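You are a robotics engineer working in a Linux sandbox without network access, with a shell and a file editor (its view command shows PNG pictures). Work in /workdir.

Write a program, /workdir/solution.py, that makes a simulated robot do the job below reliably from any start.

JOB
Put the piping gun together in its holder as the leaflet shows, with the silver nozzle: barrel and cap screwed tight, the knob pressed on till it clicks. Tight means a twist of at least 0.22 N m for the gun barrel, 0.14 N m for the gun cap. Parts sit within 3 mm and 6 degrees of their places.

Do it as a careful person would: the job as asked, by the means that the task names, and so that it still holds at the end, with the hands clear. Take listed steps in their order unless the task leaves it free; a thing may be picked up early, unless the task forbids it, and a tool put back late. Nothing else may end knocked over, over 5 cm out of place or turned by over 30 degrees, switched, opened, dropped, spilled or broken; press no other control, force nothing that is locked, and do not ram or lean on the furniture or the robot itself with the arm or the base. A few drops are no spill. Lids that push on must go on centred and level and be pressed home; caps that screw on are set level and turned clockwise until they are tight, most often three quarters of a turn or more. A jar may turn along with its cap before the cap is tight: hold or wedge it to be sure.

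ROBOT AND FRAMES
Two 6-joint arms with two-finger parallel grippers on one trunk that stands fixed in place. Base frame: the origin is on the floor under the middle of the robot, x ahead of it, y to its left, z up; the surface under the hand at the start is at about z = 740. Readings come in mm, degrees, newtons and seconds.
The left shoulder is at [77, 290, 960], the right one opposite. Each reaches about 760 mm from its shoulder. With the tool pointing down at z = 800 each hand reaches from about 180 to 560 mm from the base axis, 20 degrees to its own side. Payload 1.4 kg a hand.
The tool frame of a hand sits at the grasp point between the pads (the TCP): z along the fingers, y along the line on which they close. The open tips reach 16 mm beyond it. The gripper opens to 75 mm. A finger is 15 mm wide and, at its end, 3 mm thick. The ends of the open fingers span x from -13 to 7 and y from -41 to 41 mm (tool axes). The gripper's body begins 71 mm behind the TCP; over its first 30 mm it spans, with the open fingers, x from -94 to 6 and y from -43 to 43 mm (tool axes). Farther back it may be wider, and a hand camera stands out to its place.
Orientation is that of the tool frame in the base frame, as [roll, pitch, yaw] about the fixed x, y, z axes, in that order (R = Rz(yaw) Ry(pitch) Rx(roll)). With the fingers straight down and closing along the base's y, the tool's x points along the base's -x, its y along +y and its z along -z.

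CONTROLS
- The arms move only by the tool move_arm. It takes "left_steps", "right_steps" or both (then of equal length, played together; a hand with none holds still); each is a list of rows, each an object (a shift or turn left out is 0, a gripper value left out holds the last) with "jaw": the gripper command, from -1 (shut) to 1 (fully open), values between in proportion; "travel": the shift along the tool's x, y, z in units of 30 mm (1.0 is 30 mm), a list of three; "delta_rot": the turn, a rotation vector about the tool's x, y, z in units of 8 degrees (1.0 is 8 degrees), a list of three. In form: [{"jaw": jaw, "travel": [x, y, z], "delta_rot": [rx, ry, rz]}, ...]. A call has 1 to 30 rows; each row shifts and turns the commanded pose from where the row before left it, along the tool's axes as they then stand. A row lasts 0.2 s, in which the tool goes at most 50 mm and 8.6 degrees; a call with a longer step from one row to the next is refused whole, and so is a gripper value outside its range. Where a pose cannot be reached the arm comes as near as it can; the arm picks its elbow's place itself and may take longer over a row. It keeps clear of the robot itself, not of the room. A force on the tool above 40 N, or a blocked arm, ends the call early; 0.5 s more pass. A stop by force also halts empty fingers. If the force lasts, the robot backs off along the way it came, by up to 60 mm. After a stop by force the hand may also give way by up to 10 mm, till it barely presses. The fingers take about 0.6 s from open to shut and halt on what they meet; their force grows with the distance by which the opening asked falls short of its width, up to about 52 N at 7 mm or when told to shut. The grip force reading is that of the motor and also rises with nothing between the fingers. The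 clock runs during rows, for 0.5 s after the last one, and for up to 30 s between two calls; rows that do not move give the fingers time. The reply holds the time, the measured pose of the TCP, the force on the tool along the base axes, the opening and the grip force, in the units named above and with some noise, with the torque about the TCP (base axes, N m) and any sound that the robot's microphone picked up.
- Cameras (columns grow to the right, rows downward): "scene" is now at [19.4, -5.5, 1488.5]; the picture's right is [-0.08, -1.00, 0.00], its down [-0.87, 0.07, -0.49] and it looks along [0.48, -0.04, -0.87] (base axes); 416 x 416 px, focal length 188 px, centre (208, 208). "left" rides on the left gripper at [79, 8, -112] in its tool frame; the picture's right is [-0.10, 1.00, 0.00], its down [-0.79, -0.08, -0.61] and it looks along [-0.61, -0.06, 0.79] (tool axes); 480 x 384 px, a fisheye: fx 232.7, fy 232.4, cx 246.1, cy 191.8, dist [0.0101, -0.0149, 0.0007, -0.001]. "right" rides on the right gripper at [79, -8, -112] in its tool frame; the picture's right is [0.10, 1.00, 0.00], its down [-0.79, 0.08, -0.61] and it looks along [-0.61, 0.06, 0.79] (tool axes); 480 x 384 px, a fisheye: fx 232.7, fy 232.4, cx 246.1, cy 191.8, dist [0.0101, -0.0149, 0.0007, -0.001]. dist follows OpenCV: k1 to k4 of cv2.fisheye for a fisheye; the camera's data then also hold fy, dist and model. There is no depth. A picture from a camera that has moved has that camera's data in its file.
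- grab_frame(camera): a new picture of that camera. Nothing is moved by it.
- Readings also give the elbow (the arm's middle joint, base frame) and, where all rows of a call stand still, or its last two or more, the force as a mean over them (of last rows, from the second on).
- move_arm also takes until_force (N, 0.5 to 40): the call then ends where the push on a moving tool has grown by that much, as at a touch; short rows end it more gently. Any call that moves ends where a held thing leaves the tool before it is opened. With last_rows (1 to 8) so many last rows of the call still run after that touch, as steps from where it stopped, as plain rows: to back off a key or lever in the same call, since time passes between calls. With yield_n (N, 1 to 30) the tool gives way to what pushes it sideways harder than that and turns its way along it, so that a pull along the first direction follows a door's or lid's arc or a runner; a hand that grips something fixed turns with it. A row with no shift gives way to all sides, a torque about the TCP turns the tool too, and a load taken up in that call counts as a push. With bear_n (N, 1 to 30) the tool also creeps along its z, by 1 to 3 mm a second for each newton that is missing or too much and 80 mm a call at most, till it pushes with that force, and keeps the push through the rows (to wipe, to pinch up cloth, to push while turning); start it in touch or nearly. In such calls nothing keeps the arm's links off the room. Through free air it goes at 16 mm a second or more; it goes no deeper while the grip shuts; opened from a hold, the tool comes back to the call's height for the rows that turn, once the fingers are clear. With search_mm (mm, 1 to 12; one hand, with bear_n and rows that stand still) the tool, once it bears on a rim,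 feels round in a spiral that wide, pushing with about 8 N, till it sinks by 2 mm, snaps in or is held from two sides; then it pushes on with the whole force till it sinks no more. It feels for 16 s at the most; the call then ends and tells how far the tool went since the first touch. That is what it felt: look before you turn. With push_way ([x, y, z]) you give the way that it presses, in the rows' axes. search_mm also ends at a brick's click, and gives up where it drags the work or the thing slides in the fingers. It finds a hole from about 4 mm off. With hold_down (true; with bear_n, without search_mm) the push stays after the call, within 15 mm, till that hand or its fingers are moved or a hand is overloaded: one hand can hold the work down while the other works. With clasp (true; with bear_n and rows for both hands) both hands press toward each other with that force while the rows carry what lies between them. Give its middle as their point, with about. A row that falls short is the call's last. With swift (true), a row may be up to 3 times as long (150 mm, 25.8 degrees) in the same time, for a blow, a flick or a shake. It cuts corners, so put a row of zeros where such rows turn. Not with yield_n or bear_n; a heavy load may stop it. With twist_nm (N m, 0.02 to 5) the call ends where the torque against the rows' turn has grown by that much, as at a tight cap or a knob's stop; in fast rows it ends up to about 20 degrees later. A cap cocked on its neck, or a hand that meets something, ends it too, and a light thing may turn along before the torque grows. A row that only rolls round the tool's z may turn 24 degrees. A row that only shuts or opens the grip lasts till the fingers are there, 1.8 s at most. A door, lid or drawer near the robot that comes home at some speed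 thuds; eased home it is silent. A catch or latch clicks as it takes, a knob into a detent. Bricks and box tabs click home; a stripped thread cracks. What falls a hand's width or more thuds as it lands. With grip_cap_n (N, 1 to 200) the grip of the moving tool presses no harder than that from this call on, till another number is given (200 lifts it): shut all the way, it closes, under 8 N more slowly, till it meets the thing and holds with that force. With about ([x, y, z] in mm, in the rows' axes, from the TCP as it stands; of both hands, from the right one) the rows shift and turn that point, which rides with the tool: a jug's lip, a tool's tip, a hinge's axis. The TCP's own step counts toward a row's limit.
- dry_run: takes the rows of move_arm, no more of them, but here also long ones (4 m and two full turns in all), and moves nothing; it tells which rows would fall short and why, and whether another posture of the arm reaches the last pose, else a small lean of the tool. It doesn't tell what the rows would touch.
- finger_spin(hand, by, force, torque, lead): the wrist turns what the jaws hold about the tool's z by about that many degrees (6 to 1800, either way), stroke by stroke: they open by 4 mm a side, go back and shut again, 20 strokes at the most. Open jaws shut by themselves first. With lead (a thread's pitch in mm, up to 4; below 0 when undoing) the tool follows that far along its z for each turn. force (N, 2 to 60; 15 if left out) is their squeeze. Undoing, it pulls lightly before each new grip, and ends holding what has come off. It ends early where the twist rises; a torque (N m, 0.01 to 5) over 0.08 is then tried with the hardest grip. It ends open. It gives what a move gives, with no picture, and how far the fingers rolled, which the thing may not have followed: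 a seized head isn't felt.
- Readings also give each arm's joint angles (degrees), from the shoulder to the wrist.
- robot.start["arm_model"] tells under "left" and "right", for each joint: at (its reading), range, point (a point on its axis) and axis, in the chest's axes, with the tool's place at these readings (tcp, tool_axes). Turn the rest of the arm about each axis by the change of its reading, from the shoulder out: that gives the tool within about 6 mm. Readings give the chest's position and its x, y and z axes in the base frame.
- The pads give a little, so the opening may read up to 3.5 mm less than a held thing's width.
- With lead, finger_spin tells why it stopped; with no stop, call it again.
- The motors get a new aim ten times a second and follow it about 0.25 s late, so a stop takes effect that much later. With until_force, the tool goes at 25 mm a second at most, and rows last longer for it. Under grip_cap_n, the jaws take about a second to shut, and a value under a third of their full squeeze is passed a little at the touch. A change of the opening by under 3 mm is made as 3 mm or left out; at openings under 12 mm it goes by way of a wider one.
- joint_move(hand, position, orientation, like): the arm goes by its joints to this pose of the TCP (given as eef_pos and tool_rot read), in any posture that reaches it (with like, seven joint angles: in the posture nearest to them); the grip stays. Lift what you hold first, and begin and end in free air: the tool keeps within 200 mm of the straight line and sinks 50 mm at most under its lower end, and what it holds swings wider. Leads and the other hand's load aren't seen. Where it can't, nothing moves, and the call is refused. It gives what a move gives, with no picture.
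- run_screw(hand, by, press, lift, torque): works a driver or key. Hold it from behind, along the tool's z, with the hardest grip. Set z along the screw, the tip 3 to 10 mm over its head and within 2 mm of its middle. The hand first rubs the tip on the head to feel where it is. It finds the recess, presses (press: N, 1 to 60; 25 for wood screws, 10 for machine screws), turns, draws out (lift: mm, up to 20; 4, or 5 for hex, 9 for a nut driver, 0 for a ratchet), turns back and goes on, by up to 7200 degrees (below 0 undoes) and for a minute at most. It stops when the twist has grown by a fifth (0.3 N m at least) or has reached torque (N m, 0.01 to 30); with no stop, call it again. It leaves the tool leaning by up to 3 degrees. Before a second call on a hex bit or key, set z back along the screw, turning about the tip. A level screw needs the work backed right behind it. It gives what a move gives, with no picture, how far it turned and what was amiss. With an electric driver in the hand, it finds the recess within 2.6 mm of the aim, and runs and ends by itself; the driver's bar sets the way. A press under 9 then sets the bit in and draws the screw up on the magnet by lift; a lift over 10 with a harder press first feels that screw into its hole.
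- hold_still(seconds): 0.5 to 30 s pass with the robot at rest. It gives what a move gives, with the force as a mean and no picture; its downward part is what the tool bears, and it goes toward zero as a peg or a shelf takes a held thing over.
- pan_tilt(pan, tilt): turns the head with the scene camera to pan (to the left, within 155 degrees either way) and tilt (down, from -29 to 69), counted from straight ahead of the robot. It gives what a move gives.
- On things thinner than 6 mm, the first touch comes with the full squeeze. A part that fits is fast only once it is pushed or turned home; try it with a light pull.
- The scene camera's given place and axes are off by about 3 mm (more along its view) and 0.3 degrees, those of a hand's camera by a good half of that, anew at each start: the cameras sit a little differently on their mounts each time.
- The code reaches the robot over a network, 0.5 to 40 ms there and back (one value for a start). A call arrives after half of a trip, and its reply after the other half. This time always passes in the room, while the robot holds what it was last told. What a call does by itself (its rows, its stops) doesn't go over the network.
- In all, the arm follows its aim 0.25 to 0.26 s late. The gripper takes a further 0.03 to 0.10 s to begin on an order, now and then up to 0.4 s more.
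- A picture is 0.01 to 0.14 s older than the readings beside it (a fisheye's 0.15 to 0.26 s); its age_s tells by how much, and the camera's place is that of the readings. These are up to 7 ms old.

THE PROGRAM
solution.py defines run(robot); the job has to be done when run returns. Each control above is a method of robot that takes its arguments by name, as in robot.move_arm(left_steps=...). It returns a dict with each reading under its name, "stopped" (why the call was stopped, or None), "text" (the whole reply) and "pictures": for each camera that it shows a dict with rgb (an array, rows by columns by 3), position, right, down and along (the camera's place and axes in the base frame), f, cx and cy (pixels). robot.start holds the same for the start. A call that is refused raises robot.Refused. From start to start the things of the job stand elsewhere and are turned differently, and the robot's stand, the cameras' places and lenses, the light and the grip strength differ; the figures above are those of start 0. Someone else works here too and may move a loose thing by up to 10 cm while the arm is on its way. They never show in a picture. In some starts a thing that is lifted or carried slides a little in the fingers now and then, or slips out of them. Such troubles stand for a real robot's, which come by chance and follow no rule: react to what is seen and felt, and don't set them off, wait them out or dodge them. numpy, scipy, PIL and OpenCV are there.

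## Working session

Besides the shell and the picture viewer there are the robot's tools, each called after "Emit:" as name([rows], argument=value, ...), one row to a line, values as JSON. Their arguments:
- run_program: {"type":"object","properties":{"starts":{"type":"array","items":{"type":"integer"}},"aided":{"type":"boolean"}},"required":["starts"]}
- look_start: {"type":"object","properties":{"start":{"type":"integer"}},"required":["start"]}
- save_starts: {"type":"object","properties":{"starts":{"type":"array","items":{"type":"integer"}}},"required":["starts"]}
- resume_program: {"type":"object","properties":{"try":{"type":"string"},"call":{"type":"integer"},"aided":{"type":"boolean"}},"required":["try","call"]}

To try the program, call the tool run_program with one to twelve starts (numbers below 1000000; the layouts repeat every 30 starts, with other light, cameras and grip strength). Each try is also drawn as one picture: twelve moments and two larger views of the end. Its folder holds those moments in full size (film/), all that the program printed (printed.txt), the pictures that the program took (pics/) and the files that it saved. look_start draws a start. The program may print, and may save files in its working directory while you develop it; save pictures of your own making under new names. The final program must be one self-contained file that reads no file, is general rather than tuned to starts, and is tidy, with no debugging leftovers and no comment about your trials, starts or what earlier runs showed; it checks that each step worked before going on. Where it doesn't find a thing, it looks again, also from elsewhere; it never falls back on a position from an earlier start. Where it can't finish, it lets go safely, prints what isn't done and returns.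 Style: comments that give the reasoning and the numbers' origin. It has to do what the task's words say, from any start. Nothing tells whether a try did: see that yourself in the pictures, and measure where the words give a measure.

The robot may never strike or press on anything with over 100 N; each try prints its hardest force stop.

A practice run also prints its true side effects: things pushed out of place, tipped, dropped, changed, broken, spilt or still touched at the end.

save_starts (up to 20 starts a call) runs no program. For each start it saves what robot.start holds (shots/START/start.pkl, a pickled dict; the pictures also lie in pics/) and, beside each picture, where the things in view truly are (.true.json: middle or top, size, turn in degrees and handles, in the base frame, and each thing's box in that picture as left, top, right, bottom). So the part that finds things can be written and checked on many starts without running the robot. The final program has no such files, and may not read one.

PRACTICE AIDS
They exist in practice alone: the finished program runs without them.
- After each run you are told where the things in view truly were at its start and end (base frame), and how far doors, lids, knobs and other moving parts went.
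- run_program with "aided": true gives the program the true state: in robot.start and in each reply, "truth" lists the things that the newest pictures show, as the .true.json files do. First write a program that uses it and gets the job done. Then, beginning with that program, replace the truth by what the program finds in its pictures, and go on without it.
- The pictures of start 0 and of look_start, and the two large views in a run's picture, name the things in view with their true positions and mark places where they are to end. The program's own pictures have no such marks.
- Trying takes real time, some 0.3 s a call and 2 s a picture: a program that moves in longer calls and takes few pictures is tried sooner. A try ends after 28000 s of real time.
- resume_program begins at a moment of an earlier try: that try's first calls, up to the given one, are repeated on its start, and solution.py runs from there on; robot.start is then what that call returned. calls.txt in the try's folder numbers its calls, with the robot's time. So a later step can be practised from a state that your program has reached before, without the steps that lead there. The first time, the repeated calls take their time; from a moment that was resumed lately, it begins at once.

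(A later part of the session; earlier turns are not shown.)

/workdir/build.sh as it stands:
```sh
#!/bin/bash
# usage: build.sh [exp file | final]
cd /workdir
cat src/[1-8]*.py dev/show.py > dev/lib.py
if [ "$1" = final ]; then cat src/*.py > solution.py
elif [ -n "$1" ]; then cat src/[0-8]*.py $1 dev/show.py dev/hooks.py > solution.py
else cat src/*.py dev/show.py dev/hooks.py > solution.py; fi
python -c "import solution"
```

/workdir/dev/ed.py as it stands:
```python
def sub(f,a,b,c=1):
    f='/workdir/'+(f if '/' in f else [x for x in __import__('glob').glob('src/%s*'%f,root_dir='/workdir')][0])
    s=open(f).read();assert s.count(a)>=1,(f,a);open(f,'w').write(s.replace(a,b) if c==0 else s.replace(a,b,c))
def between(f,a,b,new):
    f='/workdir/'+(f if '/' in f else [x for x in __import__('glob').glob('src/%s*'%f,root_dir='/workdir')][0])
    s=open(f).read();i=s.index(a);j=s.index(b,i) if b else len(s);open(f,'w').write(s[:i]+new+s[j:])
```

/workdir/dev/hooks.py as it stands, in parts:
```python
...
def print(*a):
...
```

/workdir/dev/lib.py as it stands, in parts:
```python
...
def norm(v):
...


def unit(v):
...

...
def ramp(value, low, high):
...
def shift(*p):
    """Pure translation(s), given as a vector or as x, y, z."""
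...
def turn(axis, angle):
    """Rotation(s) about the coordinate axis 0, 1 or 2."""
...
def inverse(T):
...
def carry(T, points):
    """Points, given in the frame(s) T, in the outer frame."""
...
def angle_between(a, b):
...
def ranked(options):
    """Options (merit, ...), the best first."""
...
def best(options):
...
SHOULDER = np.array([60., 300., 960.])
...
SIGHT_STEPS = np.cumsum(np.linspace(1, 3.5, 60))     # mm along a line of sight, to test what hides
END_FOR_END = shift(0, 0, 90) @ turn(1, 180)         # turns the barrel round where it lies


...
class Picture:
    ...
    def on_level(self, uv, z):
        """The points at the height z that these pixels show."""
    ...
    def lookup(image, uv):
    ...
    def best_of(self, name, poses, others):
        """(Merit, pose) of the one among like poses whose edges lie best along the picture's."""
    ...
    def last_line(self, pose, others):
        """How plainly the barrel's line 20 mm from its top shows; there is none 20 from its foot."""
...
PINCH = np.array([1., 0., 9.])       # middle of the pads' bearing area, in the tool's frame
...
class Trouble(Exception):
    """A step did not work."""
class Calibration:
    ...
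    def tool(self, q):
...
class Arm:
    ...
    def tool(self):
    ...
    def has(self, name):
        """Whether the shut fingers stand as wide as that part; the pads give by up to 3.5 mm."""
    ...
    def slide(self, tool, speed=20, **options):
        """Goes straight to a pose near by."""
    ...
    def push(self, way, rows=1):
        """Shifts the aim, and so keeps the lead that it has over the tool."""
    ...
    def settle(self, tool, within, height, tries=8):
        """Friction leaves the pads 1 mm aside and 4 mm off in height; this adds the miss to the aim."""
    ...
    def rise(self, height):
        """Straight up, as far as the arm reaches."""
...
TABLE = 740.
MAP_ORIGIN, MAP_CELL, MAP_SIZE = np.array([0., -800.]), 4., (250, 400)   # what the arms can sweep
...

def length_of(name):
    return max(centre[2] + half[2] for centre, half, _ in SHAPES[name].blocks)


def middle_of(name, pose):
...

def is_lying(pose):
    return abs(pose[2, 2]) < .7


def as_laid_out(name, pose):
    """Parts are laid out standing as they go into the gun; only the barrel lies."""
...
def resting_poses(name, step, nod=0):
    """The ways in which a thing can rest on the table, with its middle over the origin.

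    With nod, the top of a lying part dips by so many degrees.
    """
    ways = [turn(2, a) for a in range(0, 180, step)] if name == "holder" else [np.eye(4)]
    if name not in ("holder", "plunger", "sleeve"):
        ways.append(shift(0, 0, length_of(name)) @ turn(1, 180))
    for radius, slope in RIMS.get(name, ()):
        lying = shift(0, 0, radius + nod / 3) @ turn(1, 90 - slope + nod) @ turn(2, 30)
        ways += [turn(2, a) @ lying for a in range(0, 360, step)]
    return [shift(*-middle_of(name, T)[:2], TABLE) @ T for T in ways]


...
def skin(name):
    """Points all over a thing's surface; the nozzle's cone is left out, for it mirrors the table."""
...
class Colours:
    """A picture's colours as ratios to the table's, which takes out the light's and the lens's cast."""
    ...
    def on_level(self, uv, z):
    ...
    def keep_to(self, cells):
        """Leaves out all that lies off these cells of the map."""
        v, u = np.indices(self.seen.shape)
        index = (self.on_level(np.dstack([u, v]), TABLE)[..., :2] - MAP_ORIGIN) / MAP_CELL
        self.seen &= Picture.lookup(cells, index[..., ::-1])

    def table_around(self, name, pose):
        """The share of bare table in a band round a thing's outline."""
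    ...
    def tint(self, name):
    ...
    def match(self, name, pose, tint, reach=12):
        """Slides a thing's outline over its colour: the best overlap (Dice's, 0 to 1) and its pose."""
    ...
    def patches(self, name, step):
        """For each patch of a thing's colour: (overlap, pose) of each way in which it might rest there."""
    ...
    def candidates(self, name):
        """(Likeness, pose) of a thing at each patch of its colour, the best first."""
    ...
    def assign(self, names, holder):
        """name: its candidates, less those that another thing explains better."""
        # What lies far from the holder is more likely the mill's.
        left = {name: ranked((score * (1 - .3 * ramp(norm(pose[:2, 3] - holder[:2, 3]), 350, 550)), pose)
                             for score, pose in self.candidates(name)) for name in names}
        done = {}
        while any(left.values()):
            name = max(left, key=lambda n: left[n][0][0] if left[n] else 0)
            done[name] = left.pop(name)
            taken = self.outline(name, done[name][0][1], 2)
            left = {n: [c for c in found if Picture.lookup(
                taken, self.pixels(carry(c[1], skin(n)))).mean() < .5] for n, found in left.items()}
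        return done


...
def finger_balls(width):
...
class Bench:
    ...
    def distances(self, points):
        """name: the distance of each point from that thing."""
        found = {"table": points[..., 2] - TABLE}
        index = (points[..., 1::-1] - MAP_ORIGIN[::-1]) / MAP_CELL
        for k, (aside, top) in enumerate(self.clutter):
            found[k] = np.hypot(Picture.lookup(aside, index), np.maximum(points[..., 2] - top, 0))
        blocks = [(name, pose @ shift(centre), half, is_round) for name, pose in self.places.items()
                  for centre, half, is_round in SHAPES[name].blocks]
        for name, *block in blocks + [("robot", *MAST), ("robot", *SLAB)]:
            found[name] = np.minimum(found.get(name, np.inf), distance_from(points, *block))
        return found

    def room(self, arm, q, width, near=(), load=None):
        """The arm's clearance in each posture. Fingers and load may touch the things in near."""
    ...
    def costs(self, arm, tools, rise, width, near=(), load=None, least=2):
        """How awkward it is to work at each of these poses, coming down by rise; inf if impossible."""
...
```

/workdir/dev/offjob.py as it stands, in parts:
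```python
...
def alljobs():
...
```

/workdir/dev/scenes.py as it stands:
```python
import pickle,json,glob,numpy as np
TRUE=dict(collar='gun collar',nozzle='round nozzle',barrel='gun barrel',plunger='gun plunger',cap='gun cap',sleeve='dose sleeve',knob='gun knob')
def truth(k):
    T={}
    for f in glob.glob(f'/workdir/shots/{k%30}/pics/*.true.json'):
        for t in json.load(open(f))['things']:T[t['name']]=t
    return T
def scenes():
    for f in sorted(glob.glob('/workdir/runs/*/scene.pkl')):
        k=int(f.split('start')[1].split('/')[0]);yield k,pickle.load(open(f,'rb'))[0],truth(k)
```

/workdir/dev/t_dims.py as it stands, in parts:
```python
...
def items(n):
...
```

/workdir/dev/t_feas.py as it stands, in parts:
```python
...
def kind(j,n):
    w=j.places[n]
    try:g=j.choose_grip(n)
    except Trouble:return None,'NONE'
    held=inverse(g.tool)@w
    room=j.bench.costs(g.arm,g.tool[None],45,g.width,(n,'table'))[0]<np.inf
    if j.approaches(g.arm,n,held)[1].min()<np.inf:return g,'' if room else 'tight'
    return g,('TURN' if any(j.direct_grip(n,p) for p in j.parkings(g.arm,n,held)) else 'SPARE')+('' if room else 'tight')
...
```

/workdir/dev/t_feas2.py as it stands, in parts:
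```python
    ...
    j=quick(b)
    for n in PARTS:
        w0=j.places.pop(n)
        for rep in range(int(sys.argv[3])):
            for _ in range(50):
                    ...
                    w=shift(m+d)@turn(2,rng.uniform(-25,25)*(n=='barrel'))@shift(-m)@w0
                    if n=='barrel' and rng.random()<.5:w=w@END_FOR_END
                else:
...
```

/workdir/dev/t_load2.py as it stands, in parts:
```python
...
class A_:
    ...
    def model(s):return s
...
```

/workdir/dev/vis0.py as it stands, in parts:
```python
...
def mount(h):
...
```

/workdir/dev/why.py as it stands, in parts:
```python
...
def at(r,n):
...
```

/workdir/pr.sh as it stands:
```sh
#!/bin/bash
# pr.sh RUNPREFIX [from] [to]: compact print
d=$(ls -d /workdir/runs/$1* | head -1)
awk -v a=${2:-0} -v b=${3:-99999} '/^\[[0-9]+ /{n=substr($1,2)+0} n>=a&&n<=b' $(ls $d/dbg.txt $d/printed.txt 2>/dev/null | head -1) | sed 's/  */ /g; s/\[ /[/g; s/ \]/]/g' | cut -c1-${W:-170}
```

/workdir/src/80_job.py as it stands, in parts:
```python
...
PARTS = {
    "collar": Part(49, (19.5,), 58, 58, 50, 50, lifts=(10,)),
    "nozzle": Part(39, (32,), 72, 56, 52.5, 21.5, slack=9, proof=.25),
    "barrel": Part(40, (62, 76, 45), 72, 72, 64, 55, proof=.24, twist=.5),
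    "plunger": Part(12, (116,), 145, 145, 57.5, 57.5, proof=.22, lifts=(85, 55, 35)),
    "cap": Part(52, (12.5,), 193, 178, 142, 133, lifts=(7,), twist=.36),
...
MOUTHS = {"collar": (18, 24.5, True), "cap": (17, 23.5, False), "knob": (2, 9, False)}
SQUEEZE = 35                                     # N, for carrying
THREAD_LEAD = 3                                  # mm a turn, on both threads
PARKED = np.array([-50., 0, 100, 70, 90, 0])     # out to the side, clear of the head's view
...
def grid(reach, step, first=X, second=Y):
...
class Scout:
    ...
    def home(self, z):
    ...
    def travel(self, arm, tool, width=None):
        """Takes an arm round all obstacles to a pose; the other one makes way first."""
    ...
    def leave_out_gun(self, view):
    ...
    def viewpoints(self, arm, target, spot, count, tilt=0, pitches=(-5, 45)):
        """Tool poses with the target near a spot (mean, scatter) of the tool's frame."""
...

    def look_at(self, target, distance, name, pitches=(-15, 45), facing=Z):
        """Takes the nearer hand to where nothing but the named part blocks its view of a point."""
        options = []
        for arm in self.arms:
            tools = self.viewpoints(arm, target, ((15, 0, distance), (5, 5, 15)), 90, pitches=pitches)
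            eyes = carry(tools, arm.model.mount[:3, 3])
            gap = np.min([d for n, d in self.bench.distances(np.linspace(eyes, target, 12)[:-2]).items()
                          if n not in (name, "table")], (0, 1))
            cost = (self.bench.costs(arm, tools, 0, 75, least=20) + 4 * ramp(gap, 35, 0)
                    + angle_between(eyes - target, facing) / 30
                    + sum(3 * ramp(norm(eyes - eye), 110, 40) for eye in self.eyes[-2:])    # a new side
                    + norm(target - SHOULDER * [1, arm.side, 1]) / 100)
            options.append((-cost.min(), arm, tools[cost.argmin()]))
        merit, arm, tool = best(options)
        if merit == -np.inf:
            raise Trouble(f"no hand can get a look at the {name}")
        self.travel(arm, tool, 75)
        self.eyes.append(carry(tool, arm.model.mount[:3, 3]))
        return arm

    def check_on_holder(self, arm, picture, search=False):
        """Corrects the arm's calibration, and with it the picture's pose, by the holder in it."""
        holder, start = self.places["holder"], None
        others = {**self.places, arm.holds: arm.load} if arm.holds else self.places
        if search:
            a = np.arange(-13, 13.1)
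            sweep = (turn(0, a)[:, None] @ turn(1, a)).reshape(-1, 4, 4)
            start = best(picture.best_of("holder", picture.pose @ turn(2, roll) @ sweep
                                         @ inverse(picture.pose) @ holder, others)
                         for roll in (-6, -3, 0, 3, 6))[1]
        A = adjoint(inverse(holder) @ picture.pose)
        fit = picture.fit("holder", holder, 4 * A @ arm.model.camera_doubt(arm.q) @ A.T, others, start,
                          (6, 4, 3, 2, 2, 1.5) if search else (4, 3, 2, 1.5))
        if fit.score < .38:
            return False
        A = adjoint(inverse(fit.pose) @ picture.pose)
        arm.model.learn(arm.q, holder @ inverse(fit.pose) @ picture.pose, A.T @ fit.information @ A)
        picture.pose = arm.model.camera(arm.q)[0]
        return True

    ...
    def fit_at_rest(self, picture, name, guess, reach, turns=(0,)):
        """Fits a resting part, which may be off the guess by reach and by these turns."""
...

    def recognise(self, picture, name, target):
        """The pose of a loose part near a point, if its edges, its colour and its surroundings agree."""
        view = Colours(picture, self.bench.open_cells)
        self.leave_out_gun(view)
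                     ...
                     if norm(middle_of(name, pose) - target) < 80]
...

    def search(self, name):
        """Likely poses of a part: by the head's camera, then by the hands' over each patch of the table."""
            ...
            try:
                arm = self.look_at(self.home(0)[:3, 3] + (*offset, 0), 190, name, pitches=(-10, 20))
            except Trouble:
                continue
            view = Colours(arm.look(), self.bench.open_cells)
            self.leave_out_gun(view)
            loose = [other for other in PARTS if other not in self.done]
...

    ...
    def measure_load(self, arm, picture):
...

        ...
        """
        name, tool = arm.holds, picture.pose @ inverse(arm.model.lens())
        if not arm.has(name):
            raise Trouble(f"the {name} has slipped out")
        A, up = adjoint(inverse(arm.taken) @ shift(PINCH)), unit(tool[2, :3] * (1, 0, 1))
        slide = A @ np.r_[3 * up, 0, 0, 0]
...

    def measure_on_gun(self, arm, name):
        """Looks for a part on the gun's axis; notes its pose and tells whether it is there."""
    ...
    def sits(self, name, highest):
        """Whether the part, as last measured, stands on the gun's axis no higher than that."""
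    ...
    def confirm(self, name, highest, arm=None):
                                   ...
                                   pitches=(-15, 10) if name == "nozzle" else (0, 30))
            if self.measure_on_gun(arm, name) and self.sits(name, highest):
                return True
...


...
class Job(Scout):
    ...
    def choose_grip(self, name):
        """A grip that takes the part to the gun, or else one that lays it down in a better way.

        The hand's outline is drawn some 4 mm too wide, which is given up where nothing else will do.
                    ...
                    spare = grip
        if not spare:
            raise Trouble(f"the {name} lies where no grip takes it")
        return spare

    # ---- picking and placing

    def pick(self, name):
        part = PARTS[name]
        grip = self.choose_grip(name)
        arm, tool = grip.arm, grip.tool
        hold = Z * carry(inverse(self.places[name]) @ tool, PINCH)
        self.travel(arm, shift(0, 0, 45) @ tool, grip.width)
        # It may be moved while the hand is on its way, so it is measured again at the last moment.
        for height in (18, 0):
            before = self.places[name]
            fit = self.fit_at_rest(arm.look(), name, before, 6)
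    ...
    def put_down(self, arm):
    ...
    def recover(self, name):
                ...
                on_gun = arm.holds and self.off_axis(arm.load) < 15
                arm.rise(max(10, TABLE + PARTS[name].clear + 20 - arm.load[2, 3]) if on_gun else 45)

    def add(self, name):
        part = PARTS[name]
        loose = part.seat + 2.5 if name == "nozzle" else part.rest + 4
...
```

```bash
cd /workdir && W=150 ./pr.sh 031_start145 135 520 | grep -v 'fit holder\|< add\|PRINT\|SNAP\|around\|!! \|> recover\|> add\|> find\|> survey\|> inspect\|] \. \|load \|> rub' | sed 's/ d \[[^]]*\]//' | awk '{k=$3 $4; if(k!=p||($3!="fit"&&$3!="sink")||n<1){print; n=(k==p)?n+1:0}; p=k}' | head -90; cat /tmp/f2a.txt
```

```text
[140 260] recognise collar [372.7 -239.2 764.] tilt 90 head 61 truth [375.0, -239.0, 765.0] yaw -29.0 tilt 90
[143 266] recognise collar [372.9 -239.9 764.3] tilt 90 head 62 truth [375.0, -239.0, 765.0] yaw -29.0 tilt 90
[143 266] < inspect True
[143 266] > pick collar
[146 272] fit collar 0.49 mid [372. -239.4 765.1] tilt 89.6 [375.0, -239.0, 765.0] yaw -29.0 tilt 90
[149 274] fit collar 0.57 mid [373.7 -240.8 765.3] tilt 89.5 [376.0, -240.0, 765.0] yaw -29.0 tilt 90
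[157 282] > put_on right
[161 290] fit collar 0.44 mid [388.5 4.8 823.] tilt 0.6 [392.0, 10.0, 824.0] yaw 30.0 tilt 179
[161 290] fit collar 0.46 mid [388.4 4.7 823.] tilt 0.5 [392.0, 10.0, 824.0] yaw 30.0 tilt 179
[176 301] sink collar right gap 7.14 away -0.09 side 0.07 pitch 62 Fz 3.50
[184 310] sink collar right gap 6.98 away 0.29 side -0.21 pitch 62 Fz 5.90
[197 324] fit collar 0.48 mid [386. 1. 813.8] tilt 0.9 [390.0, 6.0, 815.0] yaw 30.0 tilt 179
[197 324] fit collar 0.49 mid [386. 0.9 813.8] tilt 0.9 [390.0, 6.0, 815.0] yaw 30.0 tilt 179
[209 333] sink collar right gap 6.87 away -0.23 side -0.79 pitch 62 Fz 4.60
[217 343] sink collar right gap 6.88 away 0.55 side 1.43 pitch 62 Fz 3.10
[229 356] fit collar 0.59 mid [385.3 1.2 816.2] tilt 0.9 [389.0, 7.0, 818.0] yaw 30.0 tilt 179
[229 356] fit collar 0.59 mid [385.3 1.2 816.2] tilt 0.9 [389.0, 7.0, 818.0] yaw 30.0 tilt 179
[241 365] sink collar right gap 6.93 away -0.56 side 0.24 pitch 61 Fz 4.90
[249 375] sink collar right gap 7.05 away 0.82 side 0.30 pitch 61 Fz 3.90
[262 389] fit collar 0.47 mid [384. 2.4 813.6] tilt 0.8 [387.0, 7.0, 815.0] yaw 30.0 tilt 179
[262 389] fit collar 0.46 mid [384. 2.4 813.6] tilt 0.8 [387.0, 7.0, 815.0] yaw 30.0 tilt 179
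[274 398] sink collar right gap 6.75 away -0.50 side 0.27 pitch 62 Fz 4.40
[282 408] sink collar right gap 6.68 away -1.21 side 0.74 pitch 62 Fz 6.40
[295 422] fit collar 0.48 mid [383.8 -0.5 812.9] tilt 1.0 [388.0, 4.0, 814.0] yaw 30.0 tilt 179
[295 422] fit collar 0.49 mid [383.8 -0.5 812.9] tilt 0.9 [388.0, 4.0, 814.0] yaw 30.0 tilt 179
[307 431] sink collar right gap 7.19 away -1.05 side -0.45 pitch 61 Fz 5.70
[315 441] sink collar right gap 7.36 away -0.45 side -0.51 pitch 61 Fz 3.60
[328 455] fit collar 0.47 mid [384.1 -0.1 813.9] tilt 0.8 [388.0, 4.0, 815.0] yaw 30.0 tilt 179
[328 455] fit collar 0.48 mid [384.1 -0.1 813.9] tilt 0.7 [388.0, 4.0, 815.0] yaw 30.0 tilt 179
[340 464] sink collar right gap 7.60 away -0.24 side 0.06 pitch 61 Fz 2.80
[348 474] sink collar right gap 7.23 away 0.05 side 0.55 pitch 62 Fz 5.50
[361 487] fit collar 0.48 mid [384.3 -0.9 813.2] tilt 0.7 [388.0, 4.0, 814.0] yaw 30.0 tilt 179
[361 487] fit collar 0.47 mid [384.3 -0.9 813.2] tilt 0.7 [388.0, 4.0, 814.0] yaw 30.0 tilt 179
[373 496] sink collar right gap 7.22 away -0.30 side 0.05 pitch 61 Fz 4.10
[381 506] sink collar right gap 7.21 away -2.46 side -0.49 pitch 61 Fz 4.80
[394 520] fit collar 0.53 mid [381.4 -0.5 811.7] tilt 1.5 [385.0, 4.0, 813.0] yaw 30.0 tilt 179
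[394 520] fit collar 0.52 mid [381.4 -0.4 811.7] tilt 1.5 [385.0, 4.0, 813.0] yaw 30.0 tilt 179
[406 529] sink collar right gap 6.34 away -0.73 side -0.03 pitch 62 Fz 5.20
[414 539] sink collar right gap 6.53 away -0.99 side 0.19 pitch 62 Fz 4.30
[421 548] > let_go right
[424 552] > confirm collar 54 right
[426 553] fit collar 0.45 mid [384.2 1.4 801.] tilt 0.2 [385.0, 0.0, 802.0] yaw 30.0 tilt 180
[426 553] < confirm True
[432 568] recognise nozzle [473.1 23.5 756.2] tilt 0 head -15 truth [474.0, 21.0, 757.0] yaw -180.0 tilt 0
[432 568] < inspect True
[432 568] > pick nozzle
[435 572] fit nozzle 0.81 mid [473. 24. 756.4] tilt 0.2 [474.0, 21.0, 757.0] yaw -180.0 tilt 0
[438 574] fit nozzle 0.75 mid [473.1 24.1 756.2] tilt 0.1 [474.0, 21.0, 757.0] yaw -180.0 tilt 0
[444 581] > put_on left
[445 582] DROP nozzle [457. 7. 805.] tilt 1.80
[446 584] < put_on TROUBLE test drop of the nozzle
[456 604] recognise nozzle [456.6 6.7 756.2] tilt 0 head 44 truth [457.0, 5.0, 757.0] yaw 176.0 tilt 0
[456 604] < inspect True
[456 604] > pick nozzle
[459 609] fit nozzle 0.75 mid [456.7 5.7 756.3] tilt 0.1 [457.0, 5.0, 757.0] yaw 176.0 tilt 0
[462 612] fit nozzle 0.67 mid [457.1 5.5 756.1] tilt 0.1 [457.0, 5.0, 757.0] yaw 176.0 tilt 0
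[468 619] > put_on right
[472 624] fit nozzle 0.69 mid [386.6 -2.8 840.7] tilt 0.9 [388.0, -3.0, 841.0] yaw -125.0 tilt 0
[472 624] fit nozzle 0.69 mid [386.6 -2.8 840.7] tilt 0.9 [388.0, -3.0, 841.0] yaw -125.0 tilt 0
[488 636] sink nozzle right gap -0.60 away -0.95 side -0.41 pitch 20 Fz 3.30
[488 636] > let_go right
[491 640] > confirm nozzle 24.00 right
[493 640] fit nozzle 0.20 mid [384.3 1.4 787.9] tilt 0.4 [386.0, -1.0, 799.0] yaw -125.0 tilt 0
[496 644] fit nozzle 0.21 mid [383.5 0.9 785.7] tilt 0.3 [386.0, -1.0, 799.0] yaw -125.0 tilt 0
[500 657] < confirm False
[503 661] > confirm nozzle 24.00
[507 674] fit nozzle 0.18 mid [384.1 1.1 786.2] tilt 0.1 [386.0, -1.0, 799.0] yaw -125.0 tilt 0
[510 680] fit nozzle 0.26 mid [383.4 1. 785.8] tilt 0.1 [386.0, -1.0, 799.0] yaw -125.0 tilt 0
[510 680] < confirm False
[516 694] recognise nozzle None truth [386.0, -1.0, 799.0] yaw -125.0 tilt 0
[516 694] < inspect TROUBLE no hand can get a look at the nozzle
[516 694] < find TROUBLE no hand can get a look at the nozzle
3 sleeve NONE [ 168. -167.  751.] [0. 0. 1.] [('robot', 38), ('holder', 238)]
```

```bash
cd /workdir && PYTHONPATH=dev python - <<'E'
from ed import *
between('80','        too_low = carry(inverse(held), PINCH)[2]','\n    def direct_grip','''        # The fingers may come close to the gun, but must not land on it before the part is in.
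        balls = finger_balls(part.width)
        gaps = self.bench.distances(carry(shift(0, 0, part.slack) @ tools, balls[:, :3]))
        lands = np.any([gaps[other] < balls[:, 3] for other in ("holder", *self.done)], (0, 2))
        return tools, np.where(lands, np.inf, cost)
''')
E
sleep 240; cat /tmp/f2a.txt; cat dev/t_rec2.py dev/t_mouth.py | head -50
```

```text
3 sleeve NONE [ 168. -167.  751.] [0. 0. 1.] [('robot', 38), ('holder', 238)]
20 barrel NONE [ 183. -191.  760.] [-0.1  1.  -0. ] [('robot', 29), ('sleeve', 78)]
collar {'': 88, 'tight': 2}
nozzle {'': 90}
barrel {'': 82, 'TURN': 7, 'NONE': 1}
plunger {'': 90}
cap {'': 89, 'tight': 1}
sleeve {'': 88, 'NONE': 1, 'tight': 1}
knob {'': 90}
from offjob import *
from plot import grid as G
ims=[]
for a in sys.argv[1:]:
  r,ns=a.split(':');D=pickle.load(open('/workdir/runs/'+r.replace('.','_start')+'/log.pkl','rb'));j=quick(D['bench'])
  for n in map(int,ns.split(',')):
    f=max([f for f in D['log'] if f['kind']=='fit' and f['n']==n],key=lambda f:f['score']);name=f['name']
    p=Picture(D['pics'][n]);p.pose=f['cam'];p.usable=np.frombuffer(zlib.decompress(f['usable']),'u1').reshape(p.usable.shape)
    j.places.clear();j.places.update(f['others']);j.done=list(PARTS)[:list(PARTS).index(name)];S.LOG.clear()
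    q=j.recognise(p,name,middle_of(name,f['others'][name]));b=max(S.LOG[1:],key=lambda x:x['score']);q2=b['pose'] if q is None else q
    im=cv2.resize(draw(p,[(name,q2)],f['others'],2,150),(300,300));cv2.putText(im,'%s %d %.2f %s'%(r,n,b['score'],'none' if q is None else 'ok'),(4,16),0,.5,(0,255,255),1);ims.append(im)
G(ims,5)
from inhand import *
D=load();np.set_printoptions(precision=1,suppress=True)
for name in PARTS:
    T=[error(c,p,p['cam']@inverse(p['lens'])@c['taken']) for c in D for p in c['pics'] if c['name']==name and near(c,p) and p['touched']]
    if T:print(name,'touched',len(T),'mean',np.mean(T,0),'max',np.abs(T).max(0))
for name,below in(('nozzle','collar'),('barrel','collar'),('plunger','barrel'),('cap','plunger'),('sleeve','plunger'),('sleeve','cap'),('knob','plunger')):
    A=[]
    for c in D:
        for p in c['pics']:
            if c['name']==name and near(c,p) and not p['touched'] and p['truth']['tilt']<90:
                P=picture(p);pose=p['cam']@inverse(p['lens'])@c['taken'];e=error(c,p,pose);e2=error(c,p,p['pose'])
                g=p['places'][below];f=P.fit(below,g,world_doubt(g,middle_of(below,g),2,2,.3,.2,.2,1),{**p['places'],name:pose},reaches=(4,3,2,2,1.5))
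                d=middle_of(below,f.pose)-middle_of(below,g);a=unit((p['cam'][:3,3]-pose[:3,3])*[1,1,0])
                A.append((e[0],e[1],e2[0],e2[1],-d@a,d@np.cross(Z,a),f.score,angle_between((p['cam']@inverse(p['lens']))[:3,2],-Z)))
    A=np.array(A);print(name,below,'score',np.percentile(A[:,6],[5,50]).round(2).tolist(),'mouth mean',A[:,4:6].mean(0),'sd',A[:,4:6].std(0),'| taken',A[:,:2].mean(0),A[:,:2].std(0),'less mouth',(A[:,:2]-A[:,4:6]).mean(0),(A[:,:2]-A[:,4:6]).std(0),'| fit',A[:,2:4].std(0),(A[:,2:4]-A[:,4:6]).std(0),'slope',np.polyfit(A[:,7],A[:,0],1)*[10,1])
```

```bash
cd /workdir && PYTHONPATH=dev python - <<'E'
from ed import *
sub('80','''        """A grip that takes the part to the gun, or else one that lays it down in a better way.
''','''        """A grip that takes the part to the gun, or else one that lays it down in a better way, or None.
''')
sub('80','''        if not spare:
            raise Trouble(f"the {name} lies where no grip takes it")
        return spare
''','''        return spare

    def in_the_way(self, name):
        """The loose part without which this one could be taken, or None."""
        here = middle_of(name, self.places[name])
        loose = [other for other in self.places if other not in ("holder", name, *self.done)]
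        for other in sorted(loose, key=lambda other: norm(middle_of(other, self.places[other]) - here))[:2]:
            pose = self.places.pop(other)
            helps = self.choose_grip(name)
            self.places[other] = pose
            if helps and self.choose_grip(other):
                return other
''')
sub('dev/t_feas.py','''    try:g=j.choose_grip(n)
    except Trouble:return None,'NONE'
''','''    g=j.choose_grip(n)
    if not g:return None,'NONE'+str(j.in_the_way(n))
''')
E
./build.sh; cd dev; sed -i "s/^    for n in PARTS:\$/    for n in PARTS:/; s/for rep in range(int(sys.argv\[3\])):/for rep in range(int(sys.argv[3])*(1+2*(n in('collar','barrel') and mode=='move'))):/" t_feas2.py; (python t_feas2.py 2 move 4 > /tmp/f2a.txt 2>&1 &); (python t_feas2.py 3 drop 3 > /tmp/f2b.txt 2>&1 &); python - <<'E'
from why import *
for a,n in(('031.149:63','collar'),('031.140:284','barrel'),('027.67:63','collar')):
    r,k=a.split(':')
    try:j,arm,m=at(r,int(k))
    except Exception as e:print(a,repr(e));continue
    g=j.choose_grip(n);print(a,g and (g.arm.name,g.width,angle_between(g.tool[:3,2],-Z)),g or j.in_the_way(n))
E
```

```text
031.149:63 None plunger
031.140:284 None None
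027.67:63 ('right', 71, np.float64(14.958427692795881)) Grip(arm=<solution.Arm object at 0x7fef7ce6d250>, tool=array([[ -1.,  -0.,  -0., 182.],
       [ -0.,   1.,  -0., -57.],
       [  0.,  -0.,  -1., 766.],
       [  0.,   0.,   0.,   1.]]), width=71)
```

```bash
cd /workdir && python dev/fits.py 031.145:113,116,119,122,140,143 +raw +box110; sed -n 1,40p dev/fits.py
```

```text
6
# fits.py RUN:lo[-hi][,..] ... [-name]: best fit of each name in each picture
import sys,glob,pickle,zlib;sys.path.insert(0,'/workdir/dev')
from lib import *
from plot import grid as G
ims=[];skip=[a[1:] for a in sys.argv[1:] if a[0]=='-'];raw='+raw' in sys.argv;box=([int(a[4:]) for a in sys.argv if a[:4]=='+box']+[200])[0]
for a in sys.argv[1:]:
  if a[0] in'-+':continue
  r,ns=a.split(':');d='/workdir/runs/'+r.replace('.','_start');D=pickle.load(open(d+'/log.pkl','rb'));B={}
  R=[(int(x.split('-')[0]),int(x.split('-')[-1])) for x in ns.split(',')]
  for f in D['log']:
    if f['kind']=='fit' and any(lo<=f['n']<=hi for lo,hi in R) and f['name'] not in skip and f['score']>B.get((f['n'],f['name']),{'score':-1})['score']:B[f['n'],f['name']]=f
  for f in B.values():
    p=Picture(D['pics'][f['n']]);p.pose=f['cam'];p.usable=np.frombuffer(zlib.decompress(f['usable']),'u1').reshape(p.usable.shape)
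    im=draw(p,[(f['name'],f['pose'])],f['others'],300/box,box,dots=not raw);cv2.putText(im,'%s %d %s %.2f'%(r,f['n'],f['name'],f['score']),(4,16),0,.5,(0,255,255),1);ims.append(cv2.resize(im,(300,300)))
print(len(ims));G(ims[:20],min(5,len(ims)))
```

View /workdir/v/a.png

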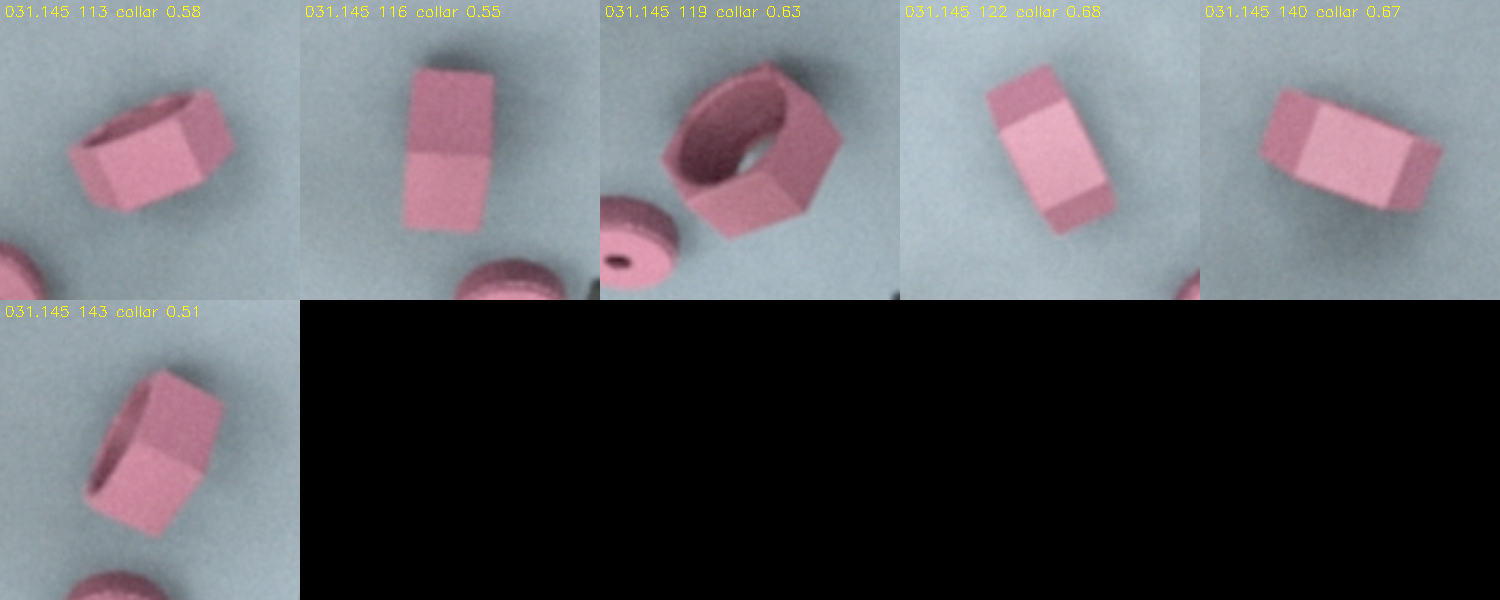

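```bash
cd /workdir && PYTHONPATH=dev python - <<'E'
from ed import *
sub('40','''END_FOR_END = shift(0, 0, 90) @ turn(1, 180)         # turns the barrel round where it lies
''','')
sub('60','''def is_lying(pose):''','''def end_for_end(name):
    return shift(0, 0, length_of(name)) @ turn(1, 180)


def is_lying(pose):''')
sub('60','ways.append(shift(0, 0, length_of(name)) @ turn(1, 180))','ways.append(end_for_end(name))')
between('80','    def recognise(self','    def search(self','''    def judge(self, view, name, guess):
        """(Merit, fit, overlap with its colour) for one way in which a part might rest."""
        picture = view.picture
        turns = (-5, 0, 5) if is_lying(guess) else range(0, 60, 6) if name == "collar" else (0,)
        fit = self.fit_at_rest(picture, name, guess, 8, turns)
        overlap = view.match(name, fit.pose, view.tint(name), reach=1)[0]
        merit = fit.score + .5 * overlap
        if name in MOUTHS:                                       # the outline hardly tells the ends apart
            inner, outer, mouth_up = MOUTHS[name]
            facing = top_toward(name, fit.pose, picture.pose[:3, 3])
            hollow = picture.hollow(fit.pose, inner, outer, length_of(name) * (facing > 0))
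            merit -= .4 * ramp(abs(facing), .2, .4) * abs(hollow - ((facing > 0) == mouth_up))
        return merit, fit, overlap

    def recognise(self, picture, name, target):
        """The pose of a loose part near a point, if its edges, its colour and its surroundings agree."""
        view = Colours(picture, self.bench.open_cells)
        self.leave_out_gun(view)
        by_colour = [pose for _, pose in ranked(way for ways in view.patches(name, 10) for way in ways)
                     if norm(middle_of(name, pose) - target) < 80]
        spot = shift(*(middle_of(name, by_colour[0]) if by_colour else target)[:2], 0)
        by_edges = ranked(picture.best_of(name, grid(24, 2) @ spot @ way, self.places)
                          for way in resting_poses(name, 15))
        guesses = ([pose for pose in by_colour if is_lying(pose)][:4] + [pose for _, pose in by_edges[:3]]
                   + [pose for pose in by_colour if not is_lying(pose)][:4])
        options = [self.judge(view, name, guess) for guess in guesses]
        if name in MOUTHS:
            options.append(self.judge(view, name, best(options)[1].pose @ end_for_end(name)))
        _, fit, overlap = best(options)
        if fit.score < .3 or overlap < .4 or view.table_around(name, fit.pose) < .3:
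            return None
        if name != "barrel":
            return fit.pose
        (merit, pose), (other, _) = ranked(
            (end.score + picture.last_line(end.pose, self.places) / 2, end.pose)
            for end in (fit, self.fit_at_rest(picture, name, fit.pose @ end_for_end(name), 2)))
        return pose if merit - other > .06 else None

    def inspect(self, name):
        """Measures from close by where a loose part is and which way up; tells whether it is there.

        If it does not rest as the parts are laid out, two views have to agree. Of a short part that
        lies, the second has to show an end: the nozzle's mouth, else the one toward the robot.
        """
        facing, seen = Z, False
        for look in range(5):
            guess = self.places[name]
            target = middle_of(name, guess)
            arm = self.look_at(target, 85 + .6 * length_of(name), name, facing=facing)
            pose = arm and self.recognise(arm.look(), name, target)
            if pose is None:
                if look and not seen:
                    break
                continue
            self.places[name], axis = pose, pose[:3, 2]
            agree = norm(middle_of(name, pose) - target) < 8 and angle_between(axis, guess[:3, 2]) < 15
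            telling = name not in MOUTHS or abs(top_toward(name, pose, self.eyes[-1])) > .4
            if as_laid_out(name, pose) or seen and agree and telling:
                return True
            seen = True
            if is_lying(pose) and name in ("nozzle", *MOUTHS):
                facing = Z + axis * (1 if name == "nozzle" else -1.5 * np.sign(axis[0]))
        return False

''')
sub('60','''def is_lying(pose):''','''def top_toward(name, pose, eye):
    """1 where a part's top faces the eye, -1 where its foot does, 0 where its side does."""
    return unit(eye - middle_of(name, pose)) @ pose[:3, 2]


def is_lying(pose):''')
between('80','    def look_at(self','    def check_on_holder','''    def look_at(self, target, distance, name, pitches=(-25, 45), facing=Z):
        """Takes the nearer hand to where nothing but the named part blocks its view of a point.

        Gives that arm, or None if neither gets there.
        """
        options = []
        for arm in self.arms:
            tools = self.viewpoints(arm, target, ((15, 0, distance), (5, 5, 15)), 120, pitches=pitches)
            eyes = carry(tools, arm.model.mount[:3, 3])
            gap = np.min([d for n, d in self.bench.distances(np.linspace(eyes, target, 12)[:-2]).items()
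                          if n not in (name, "table")], (0, 1))
            cost = (self.bench.costs(arm, tools, 0, 75, least=20) + 4 * ramp(gap, 35, 0)
                    + angle_between(eyes - target, facing) * norm(facing) / 30
                    + sum(3 * ramp(norm(eyes - eye), 110, 40) for eye in self.eyes[-2:])    # a new side
                    + norm(target - SHOULDER * [1, arm.side, 1]) / 100)
            options.append((-cost.min(), arm, tools[cost.argmin()]))
        merit, arm, tool = best(options)
        if merit == -np.inf:
            return None
        self.travel(arm, tool, 75)
        self.eyes.append(carry(tool, arm.model.mount[:3, 3]))
        return arm

''')
sub('80','''            try:
                arm = self.look_at(self.home(0)[:3, 3] + (*offset, 0), 190, name, pitches=(-10, 20))
            except Trouble:
                continue
''','''            arm = self.look_at(self.home(0)[:3, 3] + (*offset, 0), 190, name, pitches=(-10, 20))
            if not arm:
                continue
''')
sub('80','if self.measure_on_gun(arm, name) and self.sits(name, highest):','if arm and self.measure_on_gun(arm, name) and self.sits(name, highest):')
E
sed -i 's/END_FOR_END/end_for_end("barrel")/' dev/t_feas.py dev/t_feas2.py
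grep -l "slipped\|left the" runs/02[5-9]*/printed.txt; for r in 028_start79 028_start85 029_start98; do grep -B4 -m1 "TROUBLE.*\(slipped\|left the\|leaves\)" runs/$r/dbg.txt | sed 's/  */ /g; s/ d \[[^]]*\]//' | cut -c1-210; echo; done; cat /tmp/f2a.txt /tmp/f2b.txt
```

```text
runs/025_start8/printed.txt
runs/028_start79/printed.txt
runs/028_start85/printed.txt
runs/029_start98/printed.txt
[157 241] < add TROUBLE the barrel is not in the fingers as it should be
[157 241] PRINT Trouble: the barrel is not in the fingers as it should be.
[157 241] > recover barrel
[158 242] !! move_arm stopped in row 1 (right hand): the held thing left the tool; the commanded pose is now the measured one {'stopped in row 1 (right hand)': 'the held thing left the tool; the commanded pose 
[158 242] < recover TROUBLE stopped in row 1 (right hand): the held thing left the tool; the commanded pose is now the measured one

[148 223] > pick barrel
[151 228] fit barrel 0.46 mid [489.3 288.4 759.4] tilt 89.7 [494.0, 290.0, 760.0] yaw 154.0 tilt 90
[154 230] fit barrel 0.37 mid [488.3 288.4 758.9] tilt 89.7 [494.0, 290.0, 760.0] yaw 154.0 tilt 90
[158 236] !! move_arm stopped in row 4 (left hand): the held thing left the tool; the commanded pose is now the measured one {'stopped in row 4 (left hand)': 'the held thing left the tool; the commanded pose is
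[158 236] < pick TROUBLE stopped in row 4 (left hand): the held thing left the tool; the commanded pose is now the measured one

[71 132] fit collar 0.72 mid [ 438.9 -253.2 789. ] tilt 0.4 [443.0, -260.0, 791.0] yaw 130.0 tilt 1
[71 132] load collar moved [-0.2 0.1 0.2 0.1 -0.2 -0. ] 
[71 132] > put_on right
[72 136] !! move_arm stopped in row 8 (right hand): the held thing left the tool; the commanded pose is now the measured one {'stopped in row 8 (right hand)': 'the held thing left the tool; the commanded pose i
[72 136] < put_on TROUBLE stopped in row 8 (right hand): the held thing left the tool; the commanded pose is now the measured one

0 collar NONENone [481. 102. 764.] [0.5 0.9 0. ] [(0, 6), ('holder', 42)]
2 nozzle NONENone [538.  33. 752.] [ 0.2 -0.9  0.4] [('holder', 4), ('cap', 25)]
3 sleeve NONENone [195. -61. 751.] [-0.6 -0.8  0. ] [('robot', 50), ('holder', 153)]
4 sleeve NONENone [491.  51. 751.] [-0.9 -0.5  0. ] [('holder', 4), ('collar', 33)]
5 cap SPARE [459.  73. 749.] [ 0.  0. -1.] [('holder', 4), ('knob', 37)]
```

```bash
cd /workdir && PYTHONPATH=dev python - <<'E'
from ed import *
sub('80','''    # ---- picking and placing

    def pick(self, name):
        part = PARTS[name]
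        grip = self.choose_grip(name)
''','''    def plan_nudge(self, name):
        """The arm, its pose with shut fingers behind a part, and the way that gives the part most room."""
        middle, body = middle_of(name, self.places[name]), carry(self.places[name], skin(name)[::20])
        options = [(-np.inf, None, None, None)]
        for way in turn(2, np.arange(0, 360, 15))[:, :3, 0]:
            slid = body + np.linspace(0, NUDGE - 15, 6)[:, None, None] * way
            gaps = np.min([d for n, d in self.bench.distances(slid).items() if n not in (name, "table")], (0, 2))
            if gaps.min() < gaps[0] - 3 or not on_map(self.bench.open_cells, middle + 2 * NUDGE * way):
                continue
            behind = (*(middle + way * (((body - middle) @ way).min() - 15))[:2], TABLE + 7)
            for arm in self.arms:
                tools = self.viewpoints(arm, behind, ((2, 0, 16), 0), 60, tilt=15, pitches=(-40, 30))
                cost = np.max([self.bench.costs(arm, shift(k * NUDGE * way) @ tools, 45, 0, ("table", name))
                               for k in (0, .5, 1)] + [self.bench.costs(arm, tools, 45, 0, ("table",))], 0)
                options.append((gaps[-1] / 5 - cost.min(), arm, tools[cost.argmin()], way))
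        return best(options)[1:]

    # ---- picking and placing

    def make_room(self, name):
        """For a part that no grip takes: lays aside another one, or else pushes it out of its corner."""
        other = self.in_the_way(name)
        if other and self.inspect(other):
            return self.put_down(self.pick(other))
        arm, tool, way = self.plan_nudge(name)
        if arm:
            self.travel(arm, shift(0, 0, 45) @ tool, 0)
            arm.slide(shift(0, 0, 8) @ tool)
            arm.settle(tool, within=2, height=2)
            arm.push(NUDGE * way, rows=15)
            arm.push(-10 * way)
            arm.rise(45)

    def pick(self, name):
        part, grip = PARTS[name], self.choose_grip(name)
        if not grip:
            self.make_room(name)
            raise Trouble(f"the {name} was where no grip takes it")
''')
sub('80','''THREAD_LEAD = 3 ''','''NUDGE = 70                                       # mm of a push that begins 15 mm behind the part
THREAD_LEAD = 3 ''')
sub('80','''                    if not arm.has(name):
                        self.places[name], arm.holds = arm.load, None
''','''                    if not arm.has(arm.holds):
                        self.places[arm.holds], arm.holds = arm.load, None
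''')
sub('80','''if on_gun else 45)
''','''if on_gun else 45)
                if arm.holds not in (None, name):
                    self.put_down(arm)
''')
sub('60','''def length_of(name):''','''def on_map(cells, points):
    return Picture.lookup(cells, (points[..., 1::-1] - MAP_ORIGIN[::-1]) / MAP_CELL)


def length_of(name):''')
sub('60','''        index = (self.on_level(np.dstack([u, v]), TABLE)[..., :2] - MAP_ORIGIN) / MAP_CELL
        self.seen &= Picture.lookup(cells, index[..., ::-1])
''','''        self.seen &= on_map(cells, self.on_level(np.dstack([u, v]), TABLE))
''')
sub('70','''        index = (points[..., 1::-1] - MAP_ORIGIN[::-1]) / MAP_CELL
''','')
sub('70','Picture.lookup(aside, index)','on_map(aside, points)')
between('60','        # What lies far from the holder is more likely','        done = {}','''        def likely(score, pose):     # what lies far from the holder is the mill's
            return score * np.interp(norm((pose - holder)[:2, 3]), (350, 540, 560), (1, .7, 0)), pose

        left = {name: ranked(option for found in self.candidates(name) if (option := likely(*found))[0])
                for name in names}
''')
E
python - <<'E'
import sys;sys.path.insert(0,'/workdir/dev')
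from offjob import *
m=0;mm=1e9
for k,(b,T) in alljobs().items():
    T=T['things'] if isinstance(T,dict) and 'things' in T else T
    T=list(T.values()) if isinstance(T,dict) else T
    h=b['places']['holder'][:2,3]
    d={n:norm(p[:2,3]-h) for n,p in b['places'].items()};n=max(d,key=d.get)
    o=[(round(norm(np.array(x['centre'][:2])-h)),x['name']) for x in T if isinstance(x,dict) and 'centre' in x and not any(w in x['name'] for w in('gun','nozzle','sleeve','leaflet'))]
    if d[n]>330 or (o and min(o)[0]<520):print(k,n,round(d[n]),min(o) if o else '')
E
cat /tmp/f2a.txt /tmp/f2b.txt
```

```text
0 cap 250 (500, 'mill crank')
2 nozzle 316 (500, 'mill crank')
3 plunger 308 (498, 'mill crank')
5 collar 354 (497, 'mill crank')
6 collar 243 (498, 'mill crank')
7 knob 267 (501, 'mill crank')
9 nozzle 362 (496, 'mill crank')
10 collar 199 (496, 'mill crank')
12 plunger 349 (500, 'mill crank')
13 knob 267 (494, 'mill crank')
15 plunger 263 (498, 'mill crank')
16 barrel 348 
17 barrel 220 (498, 'mill crank')
18 sleeve 294 (502, 'mill crank')
20 sleeve 315 (501, 'mill crank')
21 collar 332 (496, 'mill crank')
23 collar 335 (497, 'mill crank')
25 barrel 320 (498, 'mill crank')
26 collar 292 (500, 'mill crank')
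28 plunger 307 (497, 'mill crank')
29 collar 226 (500, 'mill crank')
0 collar NONENone [481. 102. 764.] [0.5 0.9 0. ] [(0, 6), ('holder', 42)]
2 nozzle NONENone [538.  33. 752.] [ 0.2 -0.9  0.4] [('holder', 4), ('cap', 25)]
3 sleeve NONENone [195. -61. 751.] [-0.6 -0.8  0. ] [('robot', 50), ('holder', 153)]
4 sleeve NONENone [491.  51. 751.] [-0.9 -0.5  0. ] [('holder', 4), ('collar', 33)]
5 cap SPARE [459.  73. 749.] [ 0.  0. -1.] [('holder', 4), ('knob', 37)]
```

```bash
cd /workdir && pkill -f t_feas2; PYTHONPATH=dev python - <<'E'
from ed import *
between('60','        def likely(score','        done = {}','''        def nearness(pose):          # the gun's parts lie round the holder; the mill's begin 490 from it
            return np.interp(norm((pose - holder)[:2, 3]), (350, 480, 500), (1, .75, 0))

        left = {name: ranked((score * nearness(pose), pose) for score, pose in self.candidates(name)
                             if nearness(pose)) for name in names}
''')
sub('dev/t_feas.py','''    if not g:return None,'NONE'+str(j.in_the_way(n))
''','''    if not g:
        if j.in_the_way(n):return None,'NONEroom'
        arm,tool,way=j.plan_nudge(n)
        if not arm:return None,'NONE!!'
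        j.places[n]=shift(50*way)@w;g=j.choose_grip(n);j.places[n]=w
        return None,'NONEnudge'+('' if g else '??')
''')
E
./build.sh; cd dev; (python t_feas2.py 2 move 2 > /tmp/f2a.txt 2>&1 &); (python t_feas2.py 3 drop 2 > /tmp/f2b.txt 2>&1 &); time python - <<'E'
from why import *
for a,n in(('031.140:284','barrel'),):
    r,k=a.split(':');j,arm,m=at(r,int(k));arm,tool,way=j.plan_nudge(n);print(arm.name,tool,way*10)
E
cd ..; W=150 ./pr.sh 031_start140 115 200 | grep -v 'fit holder\|< add\|PRINT\|SNAP\|around\|!! \|> recover\|> add\|> find\|> survey\|] \. \|load \|> rub' | sed 's/ d \[[^]]*\]//' | head -40;  W=150 ./pr.sh 031_start121 165 182 | grep -v 'fit holder\|< add\|PRINT\|SNAP\|around\|> recover\|> add\|> find\|> survey\|] \. \|load \|> rub' | sed 's/ d \[[^]]*\]//' | head -12
```

```text
right [[  0.  -1.   0. 327.]
 [ -1.  -0.   0.  -6.]
 [ -0.  -0.  -1. 763.]
 [  0.   0.   0.   1.]] [ -0. -10.   0.]
[115 192] > inspect nozzle
[118 200] recognise nozzle None truth [453.0, -200.0, 752.0] yaw -64.0 tilt 68
[121 202] recognise nozzle None truth [453.0, -200.0, 752.0] yaw -64.0 tilt 68
[121 202] < inspect False
[121 202] > inspect nozzle
[124 207] recognise nozzle None truth [453.0, -200.0, 752.0] yaw -64.0 tilt 68
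[127 210] recognise nozzle None truth [453.0, -200.0, 752.0] yaw -64.0 tilt 68
[127 210] < inspect False
[127 210] > inspect nozzle
[127 210] < inspect TROUBLE no hand can get a look at the nozzle
[127 210] < find TROUBLE no hand can get a look at the nozzle
[133 218] > inspect nozzle
[136 226] recognise nozzle None truth [453.0, -200.0, 752.0] yaw -64.0 tilt 68
[139 232] recognise nozzle [450.9 -195.9 752.1] tilt 67 head 46 truth [453.0, -200.0, 752.0] yaw -64.0 tilt 68
[142 236] recognise nozzle [454.4 -200.8 751.8] tilt 67 head 46 truth [453.0, -200.0, 752.0] yaw -64.0 tilt 68
[142 236] < inspect True
[142 236] > pick nozzle
[145 240] fit nozzle 0.16 mid [458.8 -204.6 751.9] tilt 66.8 [453.0, -200.0, 752.0] yaw -64.0 tilt 68
[145 240] < pick TROUBLE the nozzle is no longer there
[151 249] > inspect nozzle
[154 258] recognise nozzle [454.8 -200.6 751.7] tilt 67 head 48 truth [453.0, -200.0, 752.0] yaw -64.0 tilt 68
[157 265] recognise nozzle [455.1 -199.6 751.9] tilt 67 head 46 truth [453.0, -200.0, 752.0] yaw -64.0 tilt 68
[157 265] < inspect True
[157 265] > pick nozzle
[160 272] fit nozzle 0.31 mid [459.3 -204.5 751.8] tilt 66.9 [453.0, -200.0, 752.0] yaw -64.0 tilt 68
[163 274] fit nozzle 0.33 mid [458.3 -205.5 752.3] tilt 67.1 [453.0, -200.0, 752.0] yaw -64.0 tilt 68
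[170 282] fit nozzle 0.41 mid [455.2 -207.1 793.9] tilt 68.1 [453.0, -205.0, 793.0] yaw -72.0 tilt 68
[170 282] fit nozzle 0.34 mid [455.9 -205.6 789.4] tilt 67.2 [453.0, -205.0, 793.0] yaw -72.0 tilt 68
[170 282] > put_on right
[170 282] DROP nozzle [443. -217. 788.] tilt 68.06
[171 283] < put_on TROUBLE test drop of the nozzle
[178 294] > inspect nozzle
[181 300] recognise nozzle None truth [453.0, -205.0, 752.0] yaw -73.0 tilt 68
[184 306] recognise nozzle [455.3 -206. 751.7] tilt 67 head 39 truth [453.0, -205.0, 752.0] yaw -73.0 tilt 68
[187 314] recognise nozzle [452.9 -199.8 752.1] tilt 67 head 33 truth [453.0, -205.0, 752.0] yaw -73.0 tilt 68
[187 314] < inspect True
[187 314] > pick nozzle
[190 319] fit nozzle 0.32 mid [454.9 -205.5 752.1] tilt 66.9 [453.0, -205.0, 752.0] yaw -73.0 tilt 68
[193 322] fit nozzle 0.23 mid [451. -201. 752.5] tilt 67.1 [453.0, -205.0, 752.0] yaw -73.0 tilt 68
[193 322] < pick TROUBLE the nozzle is no longer there
[176 259] sink nozzle left gap -2.32 away 1.24 side 0.19 pitch 22 Fz 4.20
[176 259] > let_go left
[178 261] !! move_arm stopped in row 1 (left hand): the force on the tool passed its limit at 40 N (the readings are from after the stop); the command
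[178 261] < let_go TROUBLE stopped in row 1 (left hand): the force on the tool passed its limit at 40 N (the readings are from after the stop); the co
[178 261] < put_on TROUBLE stopped in row 1 (left hand): the force on the tool passed its limit at 40 N (the readings are from after the stop); the co
[179 262] !! move_arm None {'stops so far': '1, the hardest at 40 N'}
[180 263] !! move_arm None {'stops so far': '1, the hardest at 40 N'}
[181 264] !! move_arm None {'stops so far': '1, the hardest at 40 N'}
[182 265] !! move_arm None {'stops so far': '1, the hardest at 40 N'}
[182 265] > confirm nozzle 24.00
real	0m3.677s
user	0m2.350s
sys	0m0.048s
```

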